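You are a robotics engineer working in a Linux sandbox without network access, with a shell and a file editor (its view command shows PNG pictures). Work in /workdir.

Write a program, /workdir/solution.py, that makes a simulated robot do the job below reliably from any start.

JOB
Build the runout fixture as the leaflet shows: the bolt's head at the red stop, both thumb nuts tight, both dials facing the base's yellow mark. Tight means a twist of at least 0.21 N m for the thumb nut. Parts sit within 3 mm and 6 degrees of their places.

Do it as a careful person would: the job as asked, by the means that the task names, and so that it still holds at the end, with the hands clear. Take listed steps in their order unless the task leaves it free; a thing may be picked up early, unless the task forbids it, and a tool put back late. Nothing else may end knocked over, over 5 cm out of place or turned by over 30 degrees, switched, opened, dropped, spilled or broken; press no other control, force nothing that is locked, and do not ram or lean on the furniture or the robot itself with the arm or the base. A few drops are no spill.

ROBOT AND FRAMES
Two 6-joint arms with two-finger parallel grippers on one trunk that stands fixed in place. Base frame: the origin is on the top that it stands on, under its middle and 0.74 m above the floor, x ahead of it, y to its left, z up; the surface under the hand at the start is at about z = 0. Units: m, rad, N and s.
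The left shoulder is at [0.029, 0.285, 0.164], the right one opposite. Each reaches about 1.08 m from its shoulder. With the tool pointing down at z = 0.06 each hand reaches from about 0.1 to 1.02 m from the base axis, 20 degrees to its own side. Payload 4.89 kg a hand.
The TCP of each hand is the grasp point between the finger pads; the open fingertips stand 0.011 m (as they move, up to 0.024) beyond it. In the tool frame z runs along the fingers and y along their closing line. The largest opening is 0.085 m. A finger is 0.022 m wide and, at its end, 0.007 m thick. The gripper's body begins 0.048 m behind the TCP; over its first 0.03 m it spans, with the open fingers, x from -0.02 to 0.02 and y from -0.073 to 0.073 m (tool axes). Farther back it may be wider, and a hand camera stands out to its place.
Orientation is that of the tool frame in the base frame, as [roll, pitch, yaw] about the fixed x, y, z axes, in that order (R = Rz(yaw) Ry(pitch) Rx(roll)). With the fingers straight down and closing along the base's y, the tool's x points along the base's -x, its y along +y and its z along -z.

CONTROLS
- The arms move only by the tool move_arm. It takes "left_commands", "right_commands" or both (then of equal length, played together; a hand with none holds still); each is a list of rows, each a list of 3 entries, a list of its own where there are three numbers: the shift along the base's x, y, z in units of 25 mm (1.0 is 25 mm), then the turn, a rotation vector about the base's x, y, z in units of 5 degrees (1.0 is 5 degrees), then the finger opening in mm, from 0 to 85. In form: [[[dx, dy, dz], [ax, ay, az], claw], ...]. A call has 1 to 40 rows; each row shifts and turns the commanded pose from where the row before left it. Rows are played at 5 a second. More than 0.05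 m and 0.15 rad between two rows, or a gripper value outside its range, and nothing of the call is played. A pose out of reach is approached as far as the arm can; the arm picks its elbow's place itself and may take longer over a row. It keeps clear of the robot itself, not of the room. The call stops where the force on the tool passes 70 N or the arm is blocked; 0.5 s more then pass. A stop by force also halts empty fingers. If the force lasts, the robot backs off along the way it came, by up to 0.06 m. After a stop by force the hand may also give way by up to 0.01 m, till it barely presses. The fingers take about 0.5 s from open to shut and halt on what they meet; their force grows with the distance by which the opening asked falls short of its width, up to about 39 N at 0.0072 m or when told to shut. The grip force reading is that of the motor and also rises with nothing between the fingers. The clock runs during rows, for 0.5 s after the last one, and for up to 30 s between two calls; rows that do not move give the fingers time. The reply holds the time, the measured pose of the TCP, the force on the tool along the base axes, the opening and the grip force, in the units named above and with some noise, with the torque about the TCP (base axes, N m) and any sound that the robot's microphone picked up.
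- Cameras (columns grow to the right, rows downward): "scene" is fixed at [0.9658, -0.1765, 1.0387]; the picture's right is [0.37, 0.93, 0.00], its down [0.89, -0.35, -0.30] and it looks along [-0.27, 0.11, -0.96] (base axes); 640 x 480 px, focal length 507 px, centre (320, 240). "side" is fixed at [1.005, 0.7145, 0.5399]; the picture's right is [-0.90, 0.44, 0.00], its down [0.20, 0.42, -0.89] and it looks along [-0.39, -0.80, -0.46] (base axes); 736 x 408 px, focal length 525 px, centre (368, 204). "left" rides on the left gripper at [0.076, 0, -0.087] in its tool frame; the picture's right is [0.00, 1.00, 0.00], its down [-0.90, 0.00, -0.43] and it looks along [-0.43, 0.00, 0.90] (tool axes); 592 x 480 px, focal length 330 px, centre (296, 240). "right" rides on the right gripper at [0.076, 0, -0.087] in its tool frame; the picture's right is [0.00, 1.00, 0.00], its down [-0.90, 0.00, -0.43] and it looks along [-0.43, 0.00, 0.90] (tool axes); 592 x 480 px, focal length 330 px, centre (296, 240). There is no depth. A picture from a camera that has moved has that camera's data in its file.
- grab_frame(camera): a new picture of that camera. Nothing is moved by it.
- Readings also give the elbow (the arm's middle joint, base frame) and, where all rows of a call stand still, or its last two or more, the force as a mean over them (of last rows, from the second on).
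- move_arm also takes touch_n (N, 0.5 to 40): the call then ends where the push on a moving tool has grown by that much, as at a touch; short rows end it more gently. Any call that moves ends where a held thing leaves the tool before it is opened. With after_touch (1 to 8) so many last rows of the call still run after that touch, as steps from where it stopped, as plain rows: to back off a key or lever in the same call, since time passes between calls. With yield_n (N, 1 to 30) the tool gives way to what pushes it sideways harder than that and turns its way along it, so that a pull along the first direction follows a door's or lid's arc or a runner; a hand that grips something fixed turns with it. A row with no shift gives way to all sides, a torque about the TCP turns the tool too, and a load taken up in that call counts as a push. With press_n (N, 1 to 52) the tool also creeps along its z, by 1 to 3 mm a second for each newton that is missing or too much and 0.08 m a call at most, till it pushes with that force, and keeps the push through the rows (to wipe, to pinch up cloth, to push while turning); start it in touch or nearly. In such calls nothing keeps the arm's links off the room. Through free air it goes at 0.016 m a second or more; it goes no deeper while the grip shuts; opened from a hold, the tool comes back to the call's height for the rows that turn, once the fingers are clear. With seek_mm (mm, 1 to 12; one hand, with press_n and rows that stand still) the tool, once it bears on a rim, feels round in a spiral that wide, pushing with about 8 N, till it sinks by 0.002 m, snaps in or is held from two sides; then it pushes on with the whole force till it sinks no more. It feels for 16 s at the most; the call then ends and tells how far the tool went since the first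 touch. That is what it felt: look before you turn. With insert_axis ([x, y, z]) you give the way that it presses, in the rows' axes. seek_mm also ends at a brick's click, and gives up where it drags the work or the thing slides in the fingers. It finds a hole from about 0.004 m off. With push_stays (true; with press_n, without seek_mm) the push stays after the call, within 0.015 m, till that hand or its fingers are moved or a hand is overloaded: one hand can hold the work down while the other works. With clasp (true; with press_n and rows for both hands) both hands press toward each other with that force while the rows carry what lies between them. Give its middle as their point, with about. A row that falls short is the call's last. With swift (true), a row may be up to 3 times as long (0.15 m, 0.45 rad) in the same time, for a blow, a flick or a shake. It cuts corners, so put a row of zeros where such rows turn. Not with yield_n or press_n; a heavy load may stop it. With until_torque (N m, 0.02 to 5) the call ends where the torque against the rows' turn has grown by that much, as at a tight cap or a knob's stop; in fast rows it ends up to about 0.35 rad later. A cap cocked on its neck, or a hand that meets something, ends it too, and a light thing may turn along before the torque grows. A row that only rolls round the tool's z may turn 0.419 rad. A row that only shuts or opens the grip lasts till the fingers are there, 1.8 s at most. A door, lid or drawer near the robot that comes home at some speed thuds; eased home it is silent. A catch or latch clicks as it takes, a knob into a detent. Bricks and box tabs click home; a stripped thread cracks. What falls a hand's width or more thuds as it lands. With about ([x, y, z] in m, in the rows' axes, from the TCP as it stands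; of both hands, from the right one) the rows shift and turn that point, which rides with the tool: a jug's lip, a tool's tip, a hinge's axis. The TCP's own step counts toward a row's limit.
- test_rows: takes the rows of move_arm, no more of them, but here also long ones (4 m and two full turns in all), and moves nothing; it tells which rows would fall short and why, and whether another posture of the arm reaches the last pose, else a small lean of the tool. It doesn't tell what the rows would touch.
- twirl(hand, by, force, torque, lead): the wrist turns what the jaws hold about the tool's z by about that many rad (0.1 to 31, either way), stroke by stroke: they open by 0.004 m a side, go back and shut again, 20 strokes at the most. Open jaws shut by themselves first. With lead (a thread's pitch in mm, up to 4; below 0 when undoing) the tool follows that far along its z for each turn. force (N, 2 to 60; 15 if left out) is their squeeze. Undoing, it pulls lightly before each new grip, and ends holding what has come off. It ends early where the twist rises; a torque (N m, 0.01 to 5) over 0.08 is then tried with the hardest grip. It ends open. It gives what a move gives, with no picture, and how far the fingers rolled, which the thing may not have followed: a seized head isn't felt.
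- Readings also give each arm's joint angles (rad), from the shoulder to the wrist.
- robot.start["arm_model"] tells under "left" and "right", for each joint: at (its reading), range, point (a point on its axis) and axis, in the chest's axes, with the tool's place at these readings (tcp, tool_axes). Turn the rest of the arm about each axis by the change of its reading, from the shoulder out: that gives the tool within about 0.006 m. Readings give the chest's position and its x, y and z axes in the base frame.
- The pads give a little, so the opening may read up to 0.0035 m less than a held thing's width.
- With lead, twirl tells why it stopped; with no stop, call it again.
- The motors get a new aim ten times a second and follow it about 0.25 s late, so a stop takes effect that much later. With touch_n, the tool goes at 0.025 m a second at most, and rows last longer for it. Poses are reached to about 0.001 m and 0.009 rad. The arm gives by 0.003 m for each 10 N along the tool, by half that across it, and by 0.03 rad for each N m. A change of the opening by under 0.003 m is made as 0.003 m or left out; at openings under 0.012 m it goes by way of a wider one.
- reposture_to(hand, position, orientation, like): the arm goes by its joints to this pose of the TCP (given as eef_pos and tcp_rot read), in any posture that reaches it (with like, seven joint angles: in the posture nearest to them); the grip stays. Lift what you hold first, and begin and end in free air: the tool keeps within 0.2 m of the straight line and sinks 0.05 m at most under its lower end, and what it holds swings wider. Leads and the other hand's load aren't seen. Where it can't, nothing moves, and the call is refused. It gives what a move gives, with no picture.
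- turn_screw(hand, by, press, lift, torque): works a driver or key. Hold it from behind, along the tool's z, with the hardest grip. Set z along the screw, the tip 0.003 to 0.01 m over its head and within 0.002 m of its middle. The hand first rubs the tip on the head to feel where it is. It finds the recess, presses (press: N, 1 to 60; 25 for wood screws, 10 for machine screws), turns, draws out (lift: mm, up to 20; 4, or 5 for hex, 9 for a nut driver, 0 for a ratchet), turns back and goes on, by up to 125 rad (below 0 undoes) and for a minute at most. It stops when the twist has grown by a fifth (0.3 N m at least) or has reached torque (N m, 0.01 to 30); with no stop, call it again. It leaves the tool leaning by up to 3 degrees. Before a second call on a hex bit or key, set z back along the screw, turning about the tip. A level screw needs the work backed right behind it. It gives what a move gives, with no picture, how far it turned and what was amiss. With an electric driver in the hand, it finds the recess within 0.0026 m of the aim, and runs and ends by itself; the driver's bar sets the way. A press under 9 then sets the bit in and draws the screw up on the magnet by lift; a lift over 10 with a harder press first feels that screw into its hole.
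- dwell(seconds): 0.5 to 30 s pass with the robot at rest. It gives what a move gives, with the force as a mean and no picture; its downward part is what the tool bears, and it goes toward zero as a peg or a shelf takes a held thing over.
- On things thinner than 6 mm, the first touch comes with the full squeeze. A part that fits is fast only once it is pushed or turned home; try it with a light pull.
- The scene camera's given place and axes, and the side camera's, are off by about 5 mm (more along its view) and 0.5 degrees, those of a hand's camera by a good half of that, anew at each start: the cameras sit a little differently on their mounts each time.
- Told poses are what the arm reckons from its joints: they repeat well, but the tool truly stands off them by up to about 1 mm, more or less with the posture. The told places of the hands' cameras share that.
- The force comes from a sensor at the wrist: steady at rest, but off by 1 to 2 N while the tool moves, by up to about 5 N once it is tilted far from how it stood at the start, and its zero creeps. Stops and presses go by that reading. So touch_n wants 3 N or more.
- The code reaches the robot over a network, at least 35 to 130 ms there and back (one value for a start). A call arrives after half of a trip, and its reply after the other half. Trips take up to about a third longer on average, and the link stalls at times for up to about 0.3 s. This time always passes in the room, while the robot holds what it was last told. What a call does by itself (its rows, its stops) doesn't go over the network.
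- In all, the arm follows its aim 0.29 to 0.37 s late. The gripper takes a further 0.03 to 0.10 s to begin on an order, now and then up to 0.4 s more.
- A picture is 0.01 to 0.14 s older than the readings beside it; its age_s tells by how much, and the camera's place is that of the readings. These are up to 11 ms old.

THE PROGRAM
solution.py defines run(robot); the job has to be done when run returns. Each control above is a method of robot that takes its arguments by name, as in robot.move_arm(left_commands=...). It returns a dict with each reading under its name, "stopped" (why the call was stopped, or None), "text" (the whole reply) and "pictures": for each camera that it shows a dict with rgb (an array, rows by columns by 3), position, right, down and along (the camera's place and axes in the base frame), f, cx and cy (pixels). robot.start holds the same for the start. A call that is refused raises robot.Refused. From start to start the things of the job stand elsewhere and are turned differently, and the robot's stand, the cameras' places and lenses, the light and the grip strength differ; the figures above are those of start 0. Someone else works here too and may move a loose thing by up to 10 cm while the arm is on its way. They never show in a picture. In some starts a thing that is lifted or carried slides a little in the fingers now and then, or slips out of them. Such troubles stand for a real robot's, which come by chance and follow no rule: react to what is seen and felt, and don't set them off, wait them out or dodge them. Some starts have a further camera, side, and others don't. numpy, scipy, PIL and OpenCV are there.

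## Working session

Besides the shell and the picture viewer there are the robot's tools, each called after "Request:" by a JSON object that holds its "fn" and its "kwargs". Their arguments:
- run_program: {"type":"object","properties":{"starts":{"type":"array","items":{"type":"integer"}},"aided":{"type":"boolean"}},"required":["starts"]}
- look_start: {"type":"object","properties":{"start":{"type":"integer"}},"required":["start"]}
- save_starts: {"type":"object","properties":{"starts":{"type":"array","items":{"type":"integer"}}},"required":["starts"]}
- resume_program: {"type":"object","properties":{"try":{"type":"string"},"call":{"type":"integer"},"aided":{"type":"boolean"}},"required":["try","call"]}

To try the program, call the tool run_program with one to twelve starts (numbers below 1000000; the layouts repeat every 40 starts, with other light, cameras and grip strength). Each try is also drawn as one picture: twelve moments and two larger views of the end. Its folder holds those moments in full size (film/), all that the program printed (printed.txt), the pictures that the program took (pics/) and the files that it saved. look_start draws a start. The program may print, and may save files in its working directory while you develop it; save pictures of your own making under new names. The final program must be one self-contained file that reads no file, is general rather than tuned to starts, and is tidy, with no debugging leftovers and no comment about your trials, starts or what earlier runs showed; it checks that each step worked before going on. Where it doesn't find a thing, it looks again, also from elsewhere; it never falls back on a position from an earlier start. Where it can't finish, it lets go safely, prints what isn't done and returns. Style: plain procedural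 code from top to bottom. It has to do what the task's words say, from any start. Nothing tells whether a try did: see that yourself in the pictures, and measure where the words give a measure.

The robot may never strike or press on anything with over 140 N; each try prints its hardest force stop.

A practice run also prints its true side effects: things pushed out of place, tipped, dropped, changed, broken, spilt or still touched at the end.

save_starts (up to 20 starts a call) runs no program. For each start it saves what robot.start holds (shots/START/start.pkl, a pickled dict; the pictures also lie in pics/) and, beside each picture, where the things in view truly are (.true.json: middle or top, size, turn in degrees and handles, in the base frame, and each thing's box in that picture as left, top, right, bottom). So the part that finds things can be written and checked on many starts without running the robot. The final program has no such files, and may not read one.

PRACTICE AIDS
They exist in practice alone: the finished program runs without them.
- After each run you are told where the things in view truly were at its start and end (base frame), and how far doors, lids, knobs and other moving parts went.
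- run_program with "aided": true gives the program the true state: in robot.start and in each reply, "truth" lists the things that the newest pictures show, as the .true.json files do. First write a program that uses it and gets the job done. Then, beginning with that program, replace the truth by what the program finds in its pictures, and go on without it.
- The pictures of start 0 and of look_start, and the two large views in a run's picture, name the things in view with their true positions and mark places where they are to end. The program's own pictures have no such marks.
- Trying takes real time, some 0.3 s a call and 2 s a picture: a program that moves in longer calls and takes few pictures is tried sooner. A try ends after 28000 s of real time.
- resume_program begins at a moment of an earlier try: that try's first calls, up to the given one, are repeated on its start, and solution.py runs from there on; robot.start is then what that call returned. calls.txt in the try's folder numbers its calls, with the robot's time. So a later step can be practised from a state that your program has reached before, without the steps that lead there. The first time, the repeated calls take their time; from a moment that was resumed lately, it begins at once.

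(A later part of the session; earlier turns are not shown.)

```bash
cd /workdir && cat src/f_room.py src/g_move.py
```

```text
# ---------------------------------------------------------------- room for the hand and the arm

MAP_LOW, MAP_SIZE = np.array([-0.5, -0.85]), (950, 1700)
MARGINS = (12, 6, 3, 1)


def map_cells(points):
    index = np.clip(np.rint((points[:, :2] - MAP_LOW) / MM).astype(int), 0, np.array(MAP_SIZE) - 1)
    return index[:, 0], index[:, 1]


def room_map(job, without=None):
    """The height of the bench at each millimetre, with the things on it widened by each of the margins."""
    heights = np.zeros(MAP_SIZE, np.float32)
    if len(job.clutter):
        np.maximum.at(heights, map_cells(job.clutter), job.clutter[:, 2])
        heights = cv2.dilate(heights, np.ones((11, 11), np.uint8))
    for other in job.things:
        if other is not without and other.state != "held":
            points = apply(other.pose, other.model.skin)
            np.maximum.at(heights, map_cells(points), points[:, 2].astype(np.float32))
    wide = {m: cv2.dilate(heights, cv2.getStructuringElement(cv2.MORPH_ELLIPSE if m > 1 else cv2.MORPH_RECT, (2 * m + 1,) * 2))
            for m in MARGINS}
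    index = np.argwhere(wide[3][::6, ::6] > 0.03) * 6
    tops = np.c_[index * MM + MAP_LOW, wide[3][tuple(index.T)]]
    return Record(heights=wide, tops=cKDTree(np.vstack([tops, -Z])), shunned=job.shunned, known={})


def headroom(room, points, margin):
    """How far the points could sink before one of them touches."""
    return (points[:, 2] - room.heights[margin][map_cells(points)]).min()


def failures(room, arm, pose):
    """How often something has gone wrong with this hand at, above or below about this pose."""
    gaps = [gap(pose, other) for name, other in room.shunned if name == arm.name]
    return sum(norm(by[:2]) < 0.02 and norm(turn) < 0.35 for by, turn in gaps)


def fingertip(width):
    """How far the fingertips stand beyond the TCP at this opening, in millimetres."""
    return np.sqrt(57.5 ** 2 - (width / 2 - 5.5) ** 2) - 33


@lru_cache(None)
def fingers(opening, shut):
    """The solids that the fingers sweep between two openings (mm), in the tool frame."""
    inner, outer, tip, root = shut / 2, opening / 2, fingertip(shut), fingertip(opening)
    link = [(inner + 1, tip - 38), (7, -85), (70, -92), (max(68, outer + 32), -62), (outer + 32, tip - 45), (outer + 14, tip - 38)]
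    return [solid for side in (EYE, spin(Z, 180)) for solid in (
        block((-11, 11), (inner, outer + 7), (root - 37.5, tip), place=side, skin=2.5, pitch=99),
        block((-9, 9), (inner, outer + 14), (root - 42, tip - 6), place=side, skin=3.5, pitch=99),
        prism(cv2.convexHull(np.float32(link))[:, 0], -19, 19, side @ ALONG_X, skin=5, pitch=99))]


PALM = np.vstack([solid.skin for solid in (
    prism([(22, -48), (-22, -48), (-42, -82), (42, -82)], -20, 20, ALONG_X, skin=5), rod(78, -190, -85, skin=8),
    block((-53, -30), (-14, 14), (-122, -80), skin=5), block((35, 100), (-17, 17), (-120, -78), skin=5))])


@lru_cache(None)
def hand_points(opening, shut):
    return np.vstack([PALM] + [solid.skin for solid in fingers(opening, shut)])


def joint_frames(arm, angles):
    """How each joint has moved the rest of the arm, in the bench frame."""
    frames = [inverse(arm.bench) @ arm.chest]
    for point, axis, turn in zip(arm.points, arm.axes, angles - arm.zero):
        step = frame(turn=axis * turn)
        step[:3, 3] = point - step[:3, :3] @ point
        frames.append(frames[-1] @ step)
    return np.array(frames[1:])


def joint_lines(arm, frames):
    return (np.einsum("nij,nj->ni", frames[:, :3, :3], arm.points) + frames[:, :3, 3],
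            np.einsum("nij,nj->ni", frames[:, :3, :3], arm.axes))


def solve(arm, pose):
    """The joint angles for a tool pose in the arm's usual posture, or None."""
    angles = arm.zero.copy()
    for _ in range(30):
        frames = joint_frames(arm, angles)
        tool = frames[-1] @ arm.tool
        error = np.concatenate(gap(tool, pose))
        points, axes = joint_lines(arm, frames)
        if norm(error) < 2e-3:
            angles[-1] = (angles[-1] + np.pi) % (2 * np.pi) - np.pi
            inside = (angles > arm.ranges[:, 0] + 0.1) & (angles < arm.ranges[:, 1] - 0.1)
            return angles if (inside | (norm(axes) == 0)).all() else None
        if abs(error[3:] @ axes[-1]) > 0.5:
            angles[-1] += error[3:] @ axes[-1]
            continue
        slopes = np.c_[np.cross(axes, tool[:3, 3] - points), axes]
        step = slopes @ np.linalg.solve(slopes.T @ slopes + 1e-4 * np.eye(6), error)
        angles[:-1] = np.clip(angles + step / max(1, abs(step).max() / 0.4), *arm.ranges.T)[:-1]
        angles[-1] += step[-1] / max(1, abs(step).max() / 0.4)
    return None


def arm_clearance(arm, room, angles):
    """The least distance from the arm's links to the table and the things on it."""
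    points, axes = joint_lines(arm, joint_frames(arm, angles))
    elbow = points[3] + (points[1] - points[3]) @ axes[1] * axes[1]
    wrist = points[6] + (points[5] - points[6]) @ axes[6] * axes[6]
    links = [(points[1], elbow, 0.052), (elbow, points[3], 0.06), (points[3], points[4], 0.045),
             (points[4], points[5], 0.055), (points[5], wrist, 0.055)]
    centres = np.vstack([np.linspace(a, b, 20) for a, b, _ in links])
    return (np.minimum(room.tops.query(centres)[0], centres[:, 2] - 0.03) - np.repeat([link[2] for link in links], 20)).min()


# ---------------------------------------------------------------- moving and looking

DOWN = spin(Y, 180)


def read(arm, reply):
    arm.told = frame(reply[arm.name + "_eef_pos"], Rotation.from_euler("xyz", reply[arm.name + "_tcp_rot"]).as_rotvec())
    arm.pose = inverse(arm.bench) @ arm.told
    arm.angles = np.array(reply[arm.name + "_joint angles"])
    arm.width = reply[arm.name + "_gripper_width"] / MM
    arm.force = np.array(reply[arm.name + "_wrist_force"])
    arm.torque, arm.squeeze = np.array(reply[arm.name + "_ft_torque"]), reply[arm.name + "_grasp_force"]  # dev


def camera_pose(picture):
    return frame(picture["position"], Rotation.from_matrix(np.c_[picture["right"], picture["down"], picture["along"]]).as_rotvec())


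def make_arm(start, name, side):
    """bench: the bench frame as this arm reckons it. aim: its commanded pose. mount: its camera in the tool frame."""
    model = start["arm_model"][name]
    chest = frame(start["chest position"], Rotation.from_matrix(np.transpose(start["chest axes"])).as_rotvec())
    arm = Record(name=name, side=side, bench=EYE, chest=chest, opening=85, load=None, grip=None, parked=False,
                 zero=np.array(model["at"]), ranges=np.array(model["range"]),
                 points=np.array(model["point"]), axes=np.array(model["axis"]),
                 tool=frame(model["tcp"], Rotation.from_matrix(np.transpose(model["tool_axes"])).as_rotvec()))
    read(arm, start)
    arm.aim = arm.told
    arm.mount = arm.told_mount = inverse(arm.told) @ camera_pose(start["pictures"][name])
    return arm


def move(job, arm, poses, opening=None, stride=40, rest=0, **options):
    """Leads the tool through the poses in rows of at most `stride` mm. Returns why it stopped early, or None."""
    arm.opening = arm.opening if opening is None else opening
    arm.parked = False
    rows = []
    for pose in poses:
        by, turn = gap(arm.aim, arm.bench @ pose)
        count = int(max(norm(by) / (stride * MM), norm(turn) / 0.14)) + 1
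        rows += [[(by / count / 0.025).tolist(), (np.degrees(turn) / count / 5).tolist(), float(arm.opening)]] * count
        arm.aim = arm.bench @ pose
    rows += [[[0, 0, 0], [0, 0, 0], float(arm.opening)]] * rest
    for first in range(0, len(rows), 40):
        reply = job.robot.move_arm(**{arm.name + "_commands": rows[first:first + 40]}, **options)
        read(arm, reply)
        if reply["stopped"]:
            break
    trace(job, arm, reply, rows, options)  # dev
    by, turn = gap(arm.aim, arm.told)
    adrift = reply["stopped"] or "press_n" in options or norm(by) > 4 * MM or norm(turn) > 0.03
    arm.aim = arm.told if adrift else moved(arm.aim, 0.2 * by, 0.2 * turn)
    if arm.load and arm.width < 3:
        part, arm.load = arm.load, None
        part.pose = arm.pose @ inverse(arm.grip)
        raise forget(job, part, "slipped out of the fingers")
    if arm.load and abs(arm.width - arm.grip_width) > 4:
        arm.grip_width = arm.width
        raise Trouble(f"the {arm.load.name} has turned in the fingers")
    return reply["stopped"]


def aimed(arm):
    return inverse(arm.bench) @ arm.aim


def carried_points(arm):
    """The hand's outline, with what it holds, in the tool frame."""
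    if arm.load is None:
        return hand_points(round(arm.opening), round(arm.opening))
    return np.vstack([hand_points(round(arm.width), round(arm.width)), apply(inverse(arm.grip), arm.load.model.skin[::3])])


def route(arm, room, target, points):
    """Poses that lead up, across and down to the target, just high enough for the hand and the arm to clear everything."""
    end, start = solve(arm, target), aimed(arm)
    if end is None:
        raise Trouble(f"the {arm.name} arm cannot reach there")
    by = target[:3, 3] - start[:3, 3]
    count = int(max(norm(by[:2]) / 0.04, abs(end - arm.angles).max() / 0.13)) + 1
    shares = np.arange(count + 1) / count
    path = [start] + [joint_frames(arm, arm.angles + share * (end - arm.angles))[-1] @ arm.tool for share in shares[1:-1]] + [target]
    path = [moved(pose, start[:3, 3] + share * by - pose[:3, 3]) for pose, share in zip(path, shares)]
    safe = max(pose[2, 3] - headroom(room, apply(pose, points), 12) for pose in path) + 15 * MM
    needed = min(0, *(arm_clearance(arm, room, angles) for angles in (arm.angles, end))) - 2 * MM
    for height in safe + np.arange(0, 0.3, 0.04):
        heights = np.interp(shares, (0, 1), (max(height, start[2, 3]), max(height, target[2, 3])))
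        across = [moved(pose, (z - pose[2, 3]) * Z) for pose, z in zip(path, heights)]
        postures = [solve(arm, pose) for pose in across[1:-1:2]]
        if all(angles is None or arm_clearance(arm, room, angles) > needed for angles in postures):
            return across[:1] * 2 * int(height > start[2, 3]) + across[1:] + [across[-1], target] * int(height > target[2, 3])
    raise Trouble(f"the {arm.name} arm finds no free way")


def go(job, arm, target, opening=None, rest=0):
    points = carried_points(arm)
    if opening is not None:
        points = np.vstack([points, hand_points(opening, opening)])
    stopped = move(job, arm, route(arm, room_map(job), target, points), opening, stride=45, rest=rest)
    if stopped or norm(gap(arm.pose, target)[0]) > 5 * MM:
        job.shunned.append((arm.name, target))
        raise Trouble(f"the {arm.name} arm did not get there ({stopped or 'it fell short'})")


def park(job, arm):
    if not arm.parked:
        go(job, arm, inverse(arm.bench) @ frame([0.26, 0.6 * arm.side, 0.42]) @ DOWN)
        arm.parked = True


def travel(job, arm, target, opening=None, rest=0):
    """Takes the hand to a pose, once the other arm is out of the way."""
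    for other in job.arms:
        if other is not arm:
            park(job, other)
    go(job, arm, target, opening, rest)


def take_view(job, arm):
    picture = job.robot.grab_frame(camera=arm.name)["pictures"][arm.name]
    told = camera_pose(picture) @ inverse(arm.told_mount)
    told[:3, 3] = arm.told[:3, 3]
    corners = [apply(inverse(arm.mount), solid.corners) for solid in fingers(round(arm.width) + 2, round(arm.width))]
    view = make_view(picture, inverse(arm.bench) @ told @ arm.mount, [c[:, :2] / np.maximum(c[:, 2:], 0.01) for c in corners])
    view.open[-50:] = 0
    view.told = told
    keep_view(job, arm, view)  # dev
    return view


def heading(pose):
    """The tool's turn about the vertical in degrees; at zero the hand camera is on the robot's side of it."""
    return np.degrees(np.arctan2(-pose[0, 1], pose[1, 1]))


def look_from(job, arm, eye, yaw, pitch=0):
    """A view with the camera at that place, or as near to it as the hand and the arm find room; None if they don't."""
    room = room_map(job)
    pose = spin(Z, yaw) @ spin(Y, pitch) @ DOWN
    pose[:3, 3] = eye - pose[:3, :3] @ arm.mount[:3, 3]
    for _ in range(8):
        pose = moved(pose, max(0, 15 * MM - headroom(room, apply(pose, carried_points(arm)), 12)) * Z)
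        angles = solve(arm, pose)
        if angles is not None and arm_clearance(arm, room, angles) > 3 * MM and not failures(room, arm, pose):
            travel(job, arm, pose, rest=1)
            return take_view(job, arm)
        pose = moved(pose, 0.025 * unit(np.array([0, 0.1 * arm.side, pose[2, 3]]) - pose[:3, 3]))
    return None


def look_at_base(job, arm, looks):
    views = []
    for yaw, pitch, distance in looks:
        ray = (spin(Z, yaw * arm.side) @ spin(Y, pitch - 15))[:3, 2]
        views.append(look_from(job, arm, BASE_TOP * MM * Z + distance * ray, yaw * arm.side, pitch))
    return [view for view in views if view]


def calibrate_arm(arm, base_views, other_views=()):
    arm.mount, arm.bench, score = calibrate(base_views, [view.told for view in base_views], arm.mount, arm.bench)
    print("calibrated", arm.name, arm.bench[:3, 3], np.concatenate(gap(arm.told_mount, arm.mount)) * 1000, score)  # dev
    arm.pose = inverse(arm.bench) @ arm.told
    for view in [*base_views, *other_views]:
        view.pose = inverse(arm.bench) @ view.told @ arm.mount
    if score < 0.45:
        raise Stuck("the base is not seen clearly")


def sweep(job, arm, aside=0):
    """Views of this arm's half of the table: outward along the back, then inward along the front."""
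    looks = ([(-0.02, y, -90) for y in steps(0.13, 0.49, 0.1)] + [(-0.08, 0.42, -30), (0.08, 0.38, 30)]
             + [(0.16, y, 90) for y in steps(0.01, 0.37, 0.1)[::-1]])
    views = [look_from(job, arm, np.array([x + aside, (y + aside) * arm.side, 0.3]), yaw * arm.side) for x, y, yaw in looks]
    return [view for view in views if view]


def survey(job):
    """Finds the base, calibrates both hand cameras on it, and finds everything else on the table."""
    views = []
    for arm in job.arms:
        if not job.things:
            for x, y in (0.45, 0), (0.42, -0.1), (0.42, 0.1), (0.52, 0):
                base, score = find_base(look_from(job, arm, np.array([x, y, 0.47]), 0, 10))
                if score > 0.4:
                    break
            else:
                raise Stuck("the base was not found")
            for each in job.arms:
                each.bench = base
            job.things = [thing("holder", model, pose, "fixed") for model, pose in HOLDERS]
            views.append(take_view(job, arm))
            leaflet = thing("leaflet", LEAFLET, find_leaflet(views), "fixed")
            job.things.append(leaflet)
        base_views = look_at_base(job, arm, [(0, 0, 0.2), (0, 28, 0.22), (-60, 10, 0.21), (-100, -20, 0.24)])
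        own = sweep(job, arm)
        base_views += look_at_base(job, arm, [(100, -20, 0.24), (60, 10, 0.21)])
        calibrate_arm(arm, base_views, own + (views if arm is job.arms[0] else []))
        views += base_views + own
        leaflet.pose = find_leaflet(views[:1] + views_of(views, leaflet.pose[:3, 3] + 0.21 * Y, 4)
                                    + views_of(views, leaflet.pose[:3, 3] - 0.21 * Y, 4))
    job.clutter = find_clutter(views)
    identify(job, views)
```

```bash
cd /workdir && cat src/h_plan.py src/i_carry.py
```

```text
# ---------------------------------------------------------------- choosing grips

EASY = 3


@lru_cache(None)
def grips(name):
    """The ways to grip a part: for each turn of the tool in the part's frame, the tool's places, the firmest first."""
    sort, ways = KINDS[name], []
    offsets = lattice(np.arange(-12, 13, 3), [0], np.r_[-2:6, 6:20:2]) * MM
    for held in sort.holds:
        middle = held.patch.mean(0)
        for lean, flip in lattice(np.arange(0, 360, 7.5), [0, 180] if len(sort.turns) == 1 else [0]):
            turn = held.place @ spin(Y, lean) @ DOWN @ spin(Z, flip)
            local = ((held.patch - middle) @ turn[:3, :3])[None] - offsets[:, None]
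            covered, after_sliding = (((abs(local[..., 0]) < 11.1 * MM) & (local[..., 2] < end * MM)).mean(1) for end in (0.1, -6.9))
            costs = held.cost + 2.5 * (1 - covered) + 0.8 * (1 - after_sliding) + 15 * abs(offsets[:, 0]) + 15 * offsets[:, 2]
            origins = middle + (offsets - fingertip(held.width) * MM * Z) @ turn[:3, :3].T
            skin = sort.model.skin[::5] @ turn[:3, :3]
            behind = skin[abs(skin[:, 0] - middle @ turn[:3, 0]) < 35 * MM, 2].min() - origins @ turn[:3, 2]
            places = [(costs[i], moved(turn, origins[i])) for i in np.argsort(costs) if covered[i] > 0.4 and behind[i] > -45 * MM]
            skin = apply(inverse(places[0][1]), sort.model.skin[::5]) if places else None
            if places and all(depth_in(solid, skin).max() < MM for solid in fingers(held.width + 16, held.width)):
                ways.append(Record(turn=turn, width=held.width, places=places, origins=np.array([p[:3, 3] for _, p in places])))
    return ways


def tilt(pose):
    return np.degrees(np.arccos(np.clip(-pose[..., 2, 2], -1, 1)))


def way_out(pose):
    """The direction nearest to straight up in which open fingers slide off what they held."""
    return unit(Z - pose[2, 1] * pose[:3, 1])


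def maybe_free(room, pose, way):
    """A rough test of all the places of one way to grip a part at this pose: where might the hand have room?"""
    key = pose.round(4).tobytes(), id(way)
    if key not in room.known:
        points = hand_points(min(85, way.width + 6), way.width)[::13] @ (pose @ way.turn)[:3, :3].T
        cloud = (apply(pose, way.origins)[:, None] + points).reshape(-1, 3)
        room.known[key] = (cloud[:, 2] > room.heights[1][map_cells(cloud)] + MM).reshape(len(way.origins), -1).all(1)
    return room.known[key]


def hand_ease(room, pose, width):
    """What it costs to have the hand at this pose (more where it is tight), and how far it may open there."""
    key = pose.round(4).tobytes(), width
    if key not in room.known:
        room.known[key] = np.inf, 0
        for cost, margin, spare in (1.6, 1, 6), (0.8, 3, 8), (0.3, 3, 14), (0, 6, 16):
            points = apply(pose, hand_points(min(85, width + spare), width))
            if headroom(room, points, margin) < 1.4 * MM or headroom(room, points + 20 * MM * way_out(pose), margin) < 0:
                break
            room.known[key] = cost, min(85, width + spare)
    return room.known[key]


def arm_ease(room, pose, arm):
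    """What it costs to have the arm at this pose, and its joint angles there."""
    key = pose.round(4).tobytes(), arm.name
    if key not in room.known:
        angles = solve(arm, pose)
        clearance = -1 if angles is None else arm_clearance(arm, room, angles)
        room.known[key] = (np.inf, arm.zero) if clearance < -15 * MM else (
            60 * max(0, 15 * MM - clearance) + 200 * max(0, -clearance) + max(0, abs(angles[-1]) - 2.6)
            + 2 * failures(room, arm, pose), angles)
    return room.known[key]


def plan_carry(room, arms, name, pose, goals, extras, most_tilt, limit=np.inf):
    """The easiest way to take a part from a pose to one of the goals, each with its extra cost; None if there is none."""
    starts, goals, options = pose @ np.array(KINDS[name].alike), np.array(goals), []
    for way in grips(name):
        taking, leaving = starts @ way.turn, goals @ way.turn
        ending = np.where(tilt(leaving) < most_tilt + 1, (tilt(leaving) / 50) ** 2 + extras, np.inf)
        for k in np.flatnonzero(tilt(taking) < 65) if ending.min() < np.inf else ():
            turning = np.arccos(np.clip((leaving[:, :3, :3] * taking[k, :3, :3]).sum((1, 2)) / 2 - 0.5, -1, 1))
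            for arm in arms:
                least = ((tilt(taking[k]) / 50) ** 2 + 2 * max(0, -arm.side * pose[1, 3])
                         + 0.12 * norm(gap(arm.pose, taking[k])[1]) + ending + 0.12 * turning)
                options.append((least.min() + way.places[0][0], least, way, starts[k], arm))
    best = None
    for lowest, least, way, start, arm in sorted(options, key=lambda option: option[0]):
        for k in np.flatnonzero(maybe_free(room, start, way)) if lowest < limit else ():
            firmness, grip = way.places[k]
            reach, angles = arm_ease(room, start @ way.places[0][1], arm)
            spent = firmness + reach + 0.12 * max(0, abs(angles - arm.angles).max() - np.pi)
            for end in np.argsort(least):
                if least[end] + spent >= limit:
                    break
                if maybe_free(room, goals[end], way)[k]:
                    there, final = arm_ease(room, goals[end] @ way.places[0][1], arm)
                    cost = least[end] + spent + there + 0.3 * max(0, abs(final - angles).max() - np.pi)
                    tight, opening = hand_ease(room, start @ grip, way.width) if cost < limit else (np.inf, 0)
                    cramped, release = hand_ease(room, goals[end] @ grip, way.width) if cost + tight < limit else (np.inf, 0)
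                    if cost + tight + cramped < limit:
                        best = Record(cost=cost + tight + cramped, arm=arm, start=start, grip=grip, width=way.width,
                                      opening=opening, release=release, goal=goals[end], choice=end)
                        limit = best.cost - 0.03
    return best


def free_spots(room, part):
    """A few points on the mat with much room about them."""
    space = cv2.distanceTransform(np.uint8(room.heights[3] < (MAT_TOP + 1) * MM), cv2.DIST_L2, 5)
    spots = lattice(*(steps(low + 40, high - 40, 10) for low, high in MAT), [MAT_TOP]) * MM
    worth = np.minimum(space[map_cells(spots)], 70) - 60 * norm(spots - part.pose[:3, 3]) - 30 * abs(spots[:, 1])
    chosen = []
    for spot in spots[np.argsort(-worth)]:
        if len(chosen) < 4 and all(norm(spot - other) > 0.06 for other in chosen + [part.pose[:3, 3]]):
            chosen.append(spot)
    return chosen


def free_places(room, part):
    """Poses for the part at the free spots, in each way that it can lie."""
    sort = KINDS[part.name]
    places = [resting(sort.model, frame(spot) @ spin(Z, yaw) @ frame(turn=turn_between(rest, Z)), MAT_TOP)
              for spot in free_spots(room, part) for rest in sort.rests for yaw in range(0, 360, 30)]
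    return [place for place in places if headroom(room, apply(place, sort.model.skin), 6) > -MM]


def plan_step(room, arms, part, goals, most_tilt):
    """The next carry on a part's way to one of the goals: straight there, or to a free place for a new grip.
    With no goals, the part is only to be taken out of the way."""
    direct = plan_carry(room, arms, part.name, part.pose, goals, 0, most_tilt) if len(goals) else None
    places = [] if direct and direct.cost < EASY + 1 + tilt(direct.goal @ direct.grip) / 30 else free_places(room, part)
    later = np.array([EASY + 5 * (1 - place[2, 2]) * (part.name != "dial") for place in places])
    settled = (later > EASY + 1) | (len(goals) == 0)
    for count in range(25 if places else 0):
        aside = plan_carry(room, arms, part.name, part.pose, places, later + 20 * (count == 24) * ~settled, 60,
                           direct.cost if direct else np.inf)
        if aside is None:
            break
        if settled[aside.choice]:
            aside.final = False
            return aside
        onward = plan_carry(room, arms, part.name, aside.goal, goals, 0, most_tilt)
        later[aside.choice] += max(0, (onward.cost if onward else 12) - 1 - most_tilt / 40)
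        settled[aside.choice] = True
    if direct:
        direct.final = True
    return direct


# ---------------------------------------------------------------- carrying one part

SINK = [0, 0, -1]
NUT_TORQUE = 0.3
PUSHED = ("dowel", "stop", "column")
WASHER_DROP = 6


def close_views(job, arm, point, yaw, height=175):
    """Near views of a point, from both sides and from behind."""
    eyes = apply(frame(point) @ spin(Z, yaw), np.array([(-0.1, -0.37, 1), (-0.1, 0.37, 1), (-0.6, 0, 0.95)]) * height * MM)
    if norm(eyes[1] - arm.pose[:3, 3]) < norm(eyes[0] - arm.pose[:3, 3]):
        eyes = eyes[[1, 0, 2]]
    return [view for view in (look_from(job, arm, eye, yaw) for eye in eyes) if view]


def locate(job, arm, part, yaw):
    """Corrects the poses of a part and of its loose neighbours from near by."""
    views = close_views(job, arm, part.pose[:3, 3], yaw, 230 if part.model.radius > 0.08 else 175)
    for other in sorted(near(job.things, part.pose[:3, 3], 0.05), key=lambda t: t is part):
        if other is part or other.state == "loose" and norm(other.pose[:3, 3] - part.pose[:3, 3]) < 0.08:
            pose, score = fit_part(other.name, other.pose, views, others_than(job, other), (6, 4, 3, 2, 1.5, 1, 1))
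            note("located", other.name, pose, other.pose, score)  # dev
            if score > KINDS[other.name].sure:
                other.pose = pose
            elif other is part:
                raise forget(job, part, "is not where it was")


def across_ray(view, pose, by):
    return norm(np.cross(by, unit(pose[:3, 3] - view.pose[:3, 3])))


def still_there(job, arm, part):
    """Whether one picture from where the hand is shows the part at its pose."""
    view = take_view(job, arm)
    pose, score = fit(part.model, part.pose, [view], near(others_than(job, part), part.pose[:3, 3], 0.05), (3, 2, 1.5, 1))
    note("glance", part.name, pose, part.pose, score)  # dev
    return score > KINDS[part.name].sure - 0.08 and across_ray(view, pose, gap(pose, part.pose)[0]) < 2 * MM


def clear_above(room, pose, points, way):
    """The pose drawn back along the way till the points are well above everything."""
    while headroom(room, apply(pose, points), 3) < 8 * MM:
        pose = moved(pose, 2 * MM * way)
    return pose


def height_over(arm, pose):
    return arm.pose[2, 3] - pose[2, 3]


def take(job, part, plan):
    """Grips a part and notes how it looks between the fingers."""
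    arm, grasp = plan.arm, plan.start @ plan.grip
    hover = clear_above(room_map(job), grasp, hand_points(plan.opening, 0), way_out(grasp))
    travel(job, arm, hover, plan.opening, rest=1)
    if not still_there(job, arm, part):
        raise forget(job, part, "has been moved")
    if part.name == "washer":
        move(job, arm, [moved(grasp, -4 * MM * Z)], stride=3, touch_n=4)
    else:
        move(job, arm, [grasp], stride=5, touch_n=6)
    if height_over(arm, grasp) > 2.5 * MM:
        job.shunned.append((arm.name, grasp))
        raise forget(job, part, "could not be reached: the fingers met something")
    move(job, arm, [], 0, rest=2)
    if abs(arm.width - plan.width) > 3.5:
        width = arm.width
        job.shunned.append((arm.name, grasp))
        move(job, arm, [], plan.opening, rest=1)
        raise forget(job, part, f"was missed: the fingers shut to {width:.0f} mm")
    arm.load, arm.grip_width, part.state = part, arm.width, "held"
    arm.grip = plan.grip @ frame(apply(inverse(grasp), arm.pose[:3, 3]) * [1, 0, 1])
    view = take_view(job, arm)
    arm.snapshot = snapshot(view, part.model, view.pose @ inverse(arm.grip @ arm.mount), near(job.things, part.pose[:3, 3], 0.03))


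def has_slid(job, arm):
    """Looks at the part between the fingers and corrects the grip if it has slid along the pads or turned on them."""
    view, held = take_view(job, arm), inverse(arm.grip)
    view.pose = arm.mount
    best, score = held, fit(arm.snapshot, held, [view], (), (1,), np.eye(6)[[0, 2, 4]])[1]
    for turns, freedom, surer in ((0,), [0, 2], 0.06), ((-16, -8, 0, 8, 16), [0, 2, 4], 0.1):
        guesses = [moved(shift(x, 0, z) @ held, turn=np.radians(turn) * Y) for x, z, turn in lattice((0, -4, 4), (0, 4, 8), turns)]
        pose, rival = max((fit(arm.snapshot, guess, [view], freedom=np.eye(6)[freedom]) for guess in guesses), key=lambda found: found[1])
        note(f"slide {score:.2f}", arm.load.name, pose, held, rival)  # dev
        if rival > score + surer:
            best, score = pose, rival
    if score < 0.2:
        raise Trouble(f"the {arm.load.name} lies askew in the fingers")
    arm.grip = inverse(best)
    return best is not held


def let_go(job, arm, opening):
    """Opens the fingers and draws them off."""
    part, here = arm.load, arm.pose
    part.pose, part.state, arm.load = here @ inverse(arm.grip), "loose", None
    move(job, arm, [], opening, rest=2)
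    move(job, arm, [clear_above(room_map(job), aimed(arm), hand_points(opening, 0), way_out(here))], stride=12, rest=1)


def put(job, plan):
    """Lifts the held part, brings it to its goal and lets go once it is felt to be in place."""
    arm, part, room = plan.arm, plan.arm.load, room_map(job)
    depth = -headroom(room, apply(plan.goal, part.model.skin), 1)
    inserted = depth > 4 * MM
    goal = shift(0, 1.8 * (part.name == "bolt" and inserted), 0) @ plan.goal
    move(job, arm, [moved(aimed(arm), 25 * MM * Z)], stride=8)
    for _ in range(4):
        travel(job, arm, clear_above(room, goal @ arm.grip, carried_points(arm), Z), rest=1)
        if has_slid(job, arm):
            continue
        target = goal @ arm.grip
        move(job, arm, [moved(target, -3 * MM * Z)], stride=4, touch_n=4)
        note("lowered", part.name, arm.pose, target, depth * 1000)  # dev
        if not inserted or part.name in ("nut", "bolt") or slide_in(job, arm, target, depth):
            break
    else:
        job.shunned.append((arm.name, goal @ arm.grip))
        raise Trouble(f"the {part.name} does not go into its place")
    if inserted and part.name == "nut":
        tighten(job, arm, target)
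    if inserted and part.name == "bolt":
        move(job, arm, [moved(plan.goal @ arm.grip, height_over(arm, target) * Z)], rest=1)
    let_go(job, arm, plan.release)
    if inserted and part.name in PUSHED:
        push_home(job, arm, part, plan.goal)


def slide_in(job, arm, target, depth):
    """Presses the held part down, feeling round for the hole where it bears on a rim. Tells whether it went in."""
    mouth, sinking = min(depth - 2.5 * MM, 12 * MM), True
    for _ in range(5):
        before = height_over(arm, target)
        if before < (1.5 * MM if sinking else mouth):
            break
        if sinking:
            move(job, arm, [], rest=8, press_n=16, yield_n=1.5, insert_axis=SINK)
            note("pressed", arm.load.name, arm.pose, target, 0)  # dev
            sinking = before - 4 * MM > height_over(arm, target) > mouth
        else:
            move(job, arm, [], rest=2, press_n=16, seek_mm=5, insert_axis=SINK)
            note("sought", arm.load.name, arm.pose, target, 0)  # dev
            if height_over(arm, target) > before - 4 * MM:
                break
    return height_over(arm, target) < mouth


def top_press(part, goal, hand):
    """The hand's pose when its shut fingertips rest on the part at its goal."""
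    return moved(hand, goal[:3, 3] + (part.model.corners[:, 2].max() + fingertip(0) * MM) * Z - hand[:3, 3])


def push_home(job, arm, part, goal):
    """Presses on the part's top with the shut fingertips till it is at its height."""
    home = top_press(part, goal, aimed(arm))
    move(job, arm, [moved(home, height_over(arm, home) * Z)], 0, rest=1)
    move(job, arm, [home], stride=4, touch_n=4)
    for force in 24, 36, 50:
        move(job, arm, [], rest=7, press_n=force, yield_n=1.5)
        note("pushed", part.name, arm.pose, home, force)  # dev
        if height_over(arm, home) < 0.8 * MM:
            break
    part.pose = moved(goal, height_over(arm, home) * Z)
    move(job, arm, [moved(aimed(arm), 25 * MM * Z)], 28, stride=12, rest=1)


def twirl(job, arm, by):
    reply = job.robot.twirl(hand=arm.name, by=by, force=15, torque=NUT_TORQUE * (1 if by > 0 else 2), lead=1.5 * np.sign(by))
    read(arm, reply)
    arm.aim = arm.told
    note(f"twirled {reply['fingers rolled']} {reply['stopped']} w{arm.width}", "nut", arm.pose, arm.pose, 0)  # dev
    return reply["stopped"] or ""


def tighten(job, arm, target):
    """Screws the held nut down and notes whether the torque was reached."""
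    for _ in range(5):
        stopped = twirl(job, arm, 31)
        if stopped or height_over(arm, target) < -4 * MM:
            break
    arm.load.tight = "torque asked" in stopped


def finish(job, part, plan):
    """Drives home a part that already stands in its place. A nut that went tight too early is first eased back."""
    arm = plan.arm
    if part.name == "nut":
        take(job, part, plan)
        if part.tight:
            twirl(job, arm, -7)
        tighten(job, arm, plan.goal @ arm.grip)
        let_go(job, arm, plan.release)
    else:
        travel(job, arm, moved(top_press(part, plan.goal, plan.goal @ plan.grip), 25 * MM * Z), 0)
        push_home(job, arm, part, plan.goal)


def is_at(part, goal):
    if KINDS[part.name].round:
        return norm(gap(part.pose, goal)[0]) < 2.6 * MM and abs(part.pose[:3, 2] @ goal[:3, 2]) > np.cos(np.radians(10))
    misses = [gap(part.pose @ turn, goal) for turn in KINDS[part.name].alike]
    return any(norm(by) < 2.6 * MM and norm(turn) < np.radians(5) for by, turn in misses)


def confirm(job, arm, part, goal):
    """Makes sure by sight where a part lies that has just been let go."""
    if not (is_at(part, goal) and still_there(job, arm, part)):
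        locate(job, arm, part, heading(arm.pose))


def carry(job, part, goals, most_tilt=0):
    """Takes a part one step toward one of the goals, or out of the way if there are none. Tells whether it found a way."""
    drop = shift(0, 0, WASHER_DROP * (part.name == "washer"))
    goals = [drop @ goal for goal in goals]
    plan = plan_step(room_map(job, part), job.arms, part, goals, most_tilt)
    if plan:
        locate(job, plan.arm, part, heading(plan.start @ plan.grip))
        plan = plan_step(room_map(job, part), [plan.arm], part, goals, most_tilt)
    if not plan:
        return False
    print("plan", part.name, plan.arm.name, plan.final, round(plan.cost, 1), tilt(plan.start @ plan.grip).round(), tilt(plan.goal @ plan.grip).round(), plan.width, plan.opening, plan.release, (inverse(plan.grip)[:3, 3] * 1000).round())  # dev
    if plan.final and part.name in (*PUSHED, "nut") and is_started(part.pose, plan.goal):
        finish(job, part, plan)
    else:
        take(job, part, plan)
        put(job, plan)
    if plan.final and part.name == "washer":
        part.pose = plan.goal = inverse(drop) @ plan.goal
    confirm(job, plan.arm, part, plan.goal)
    return True
```

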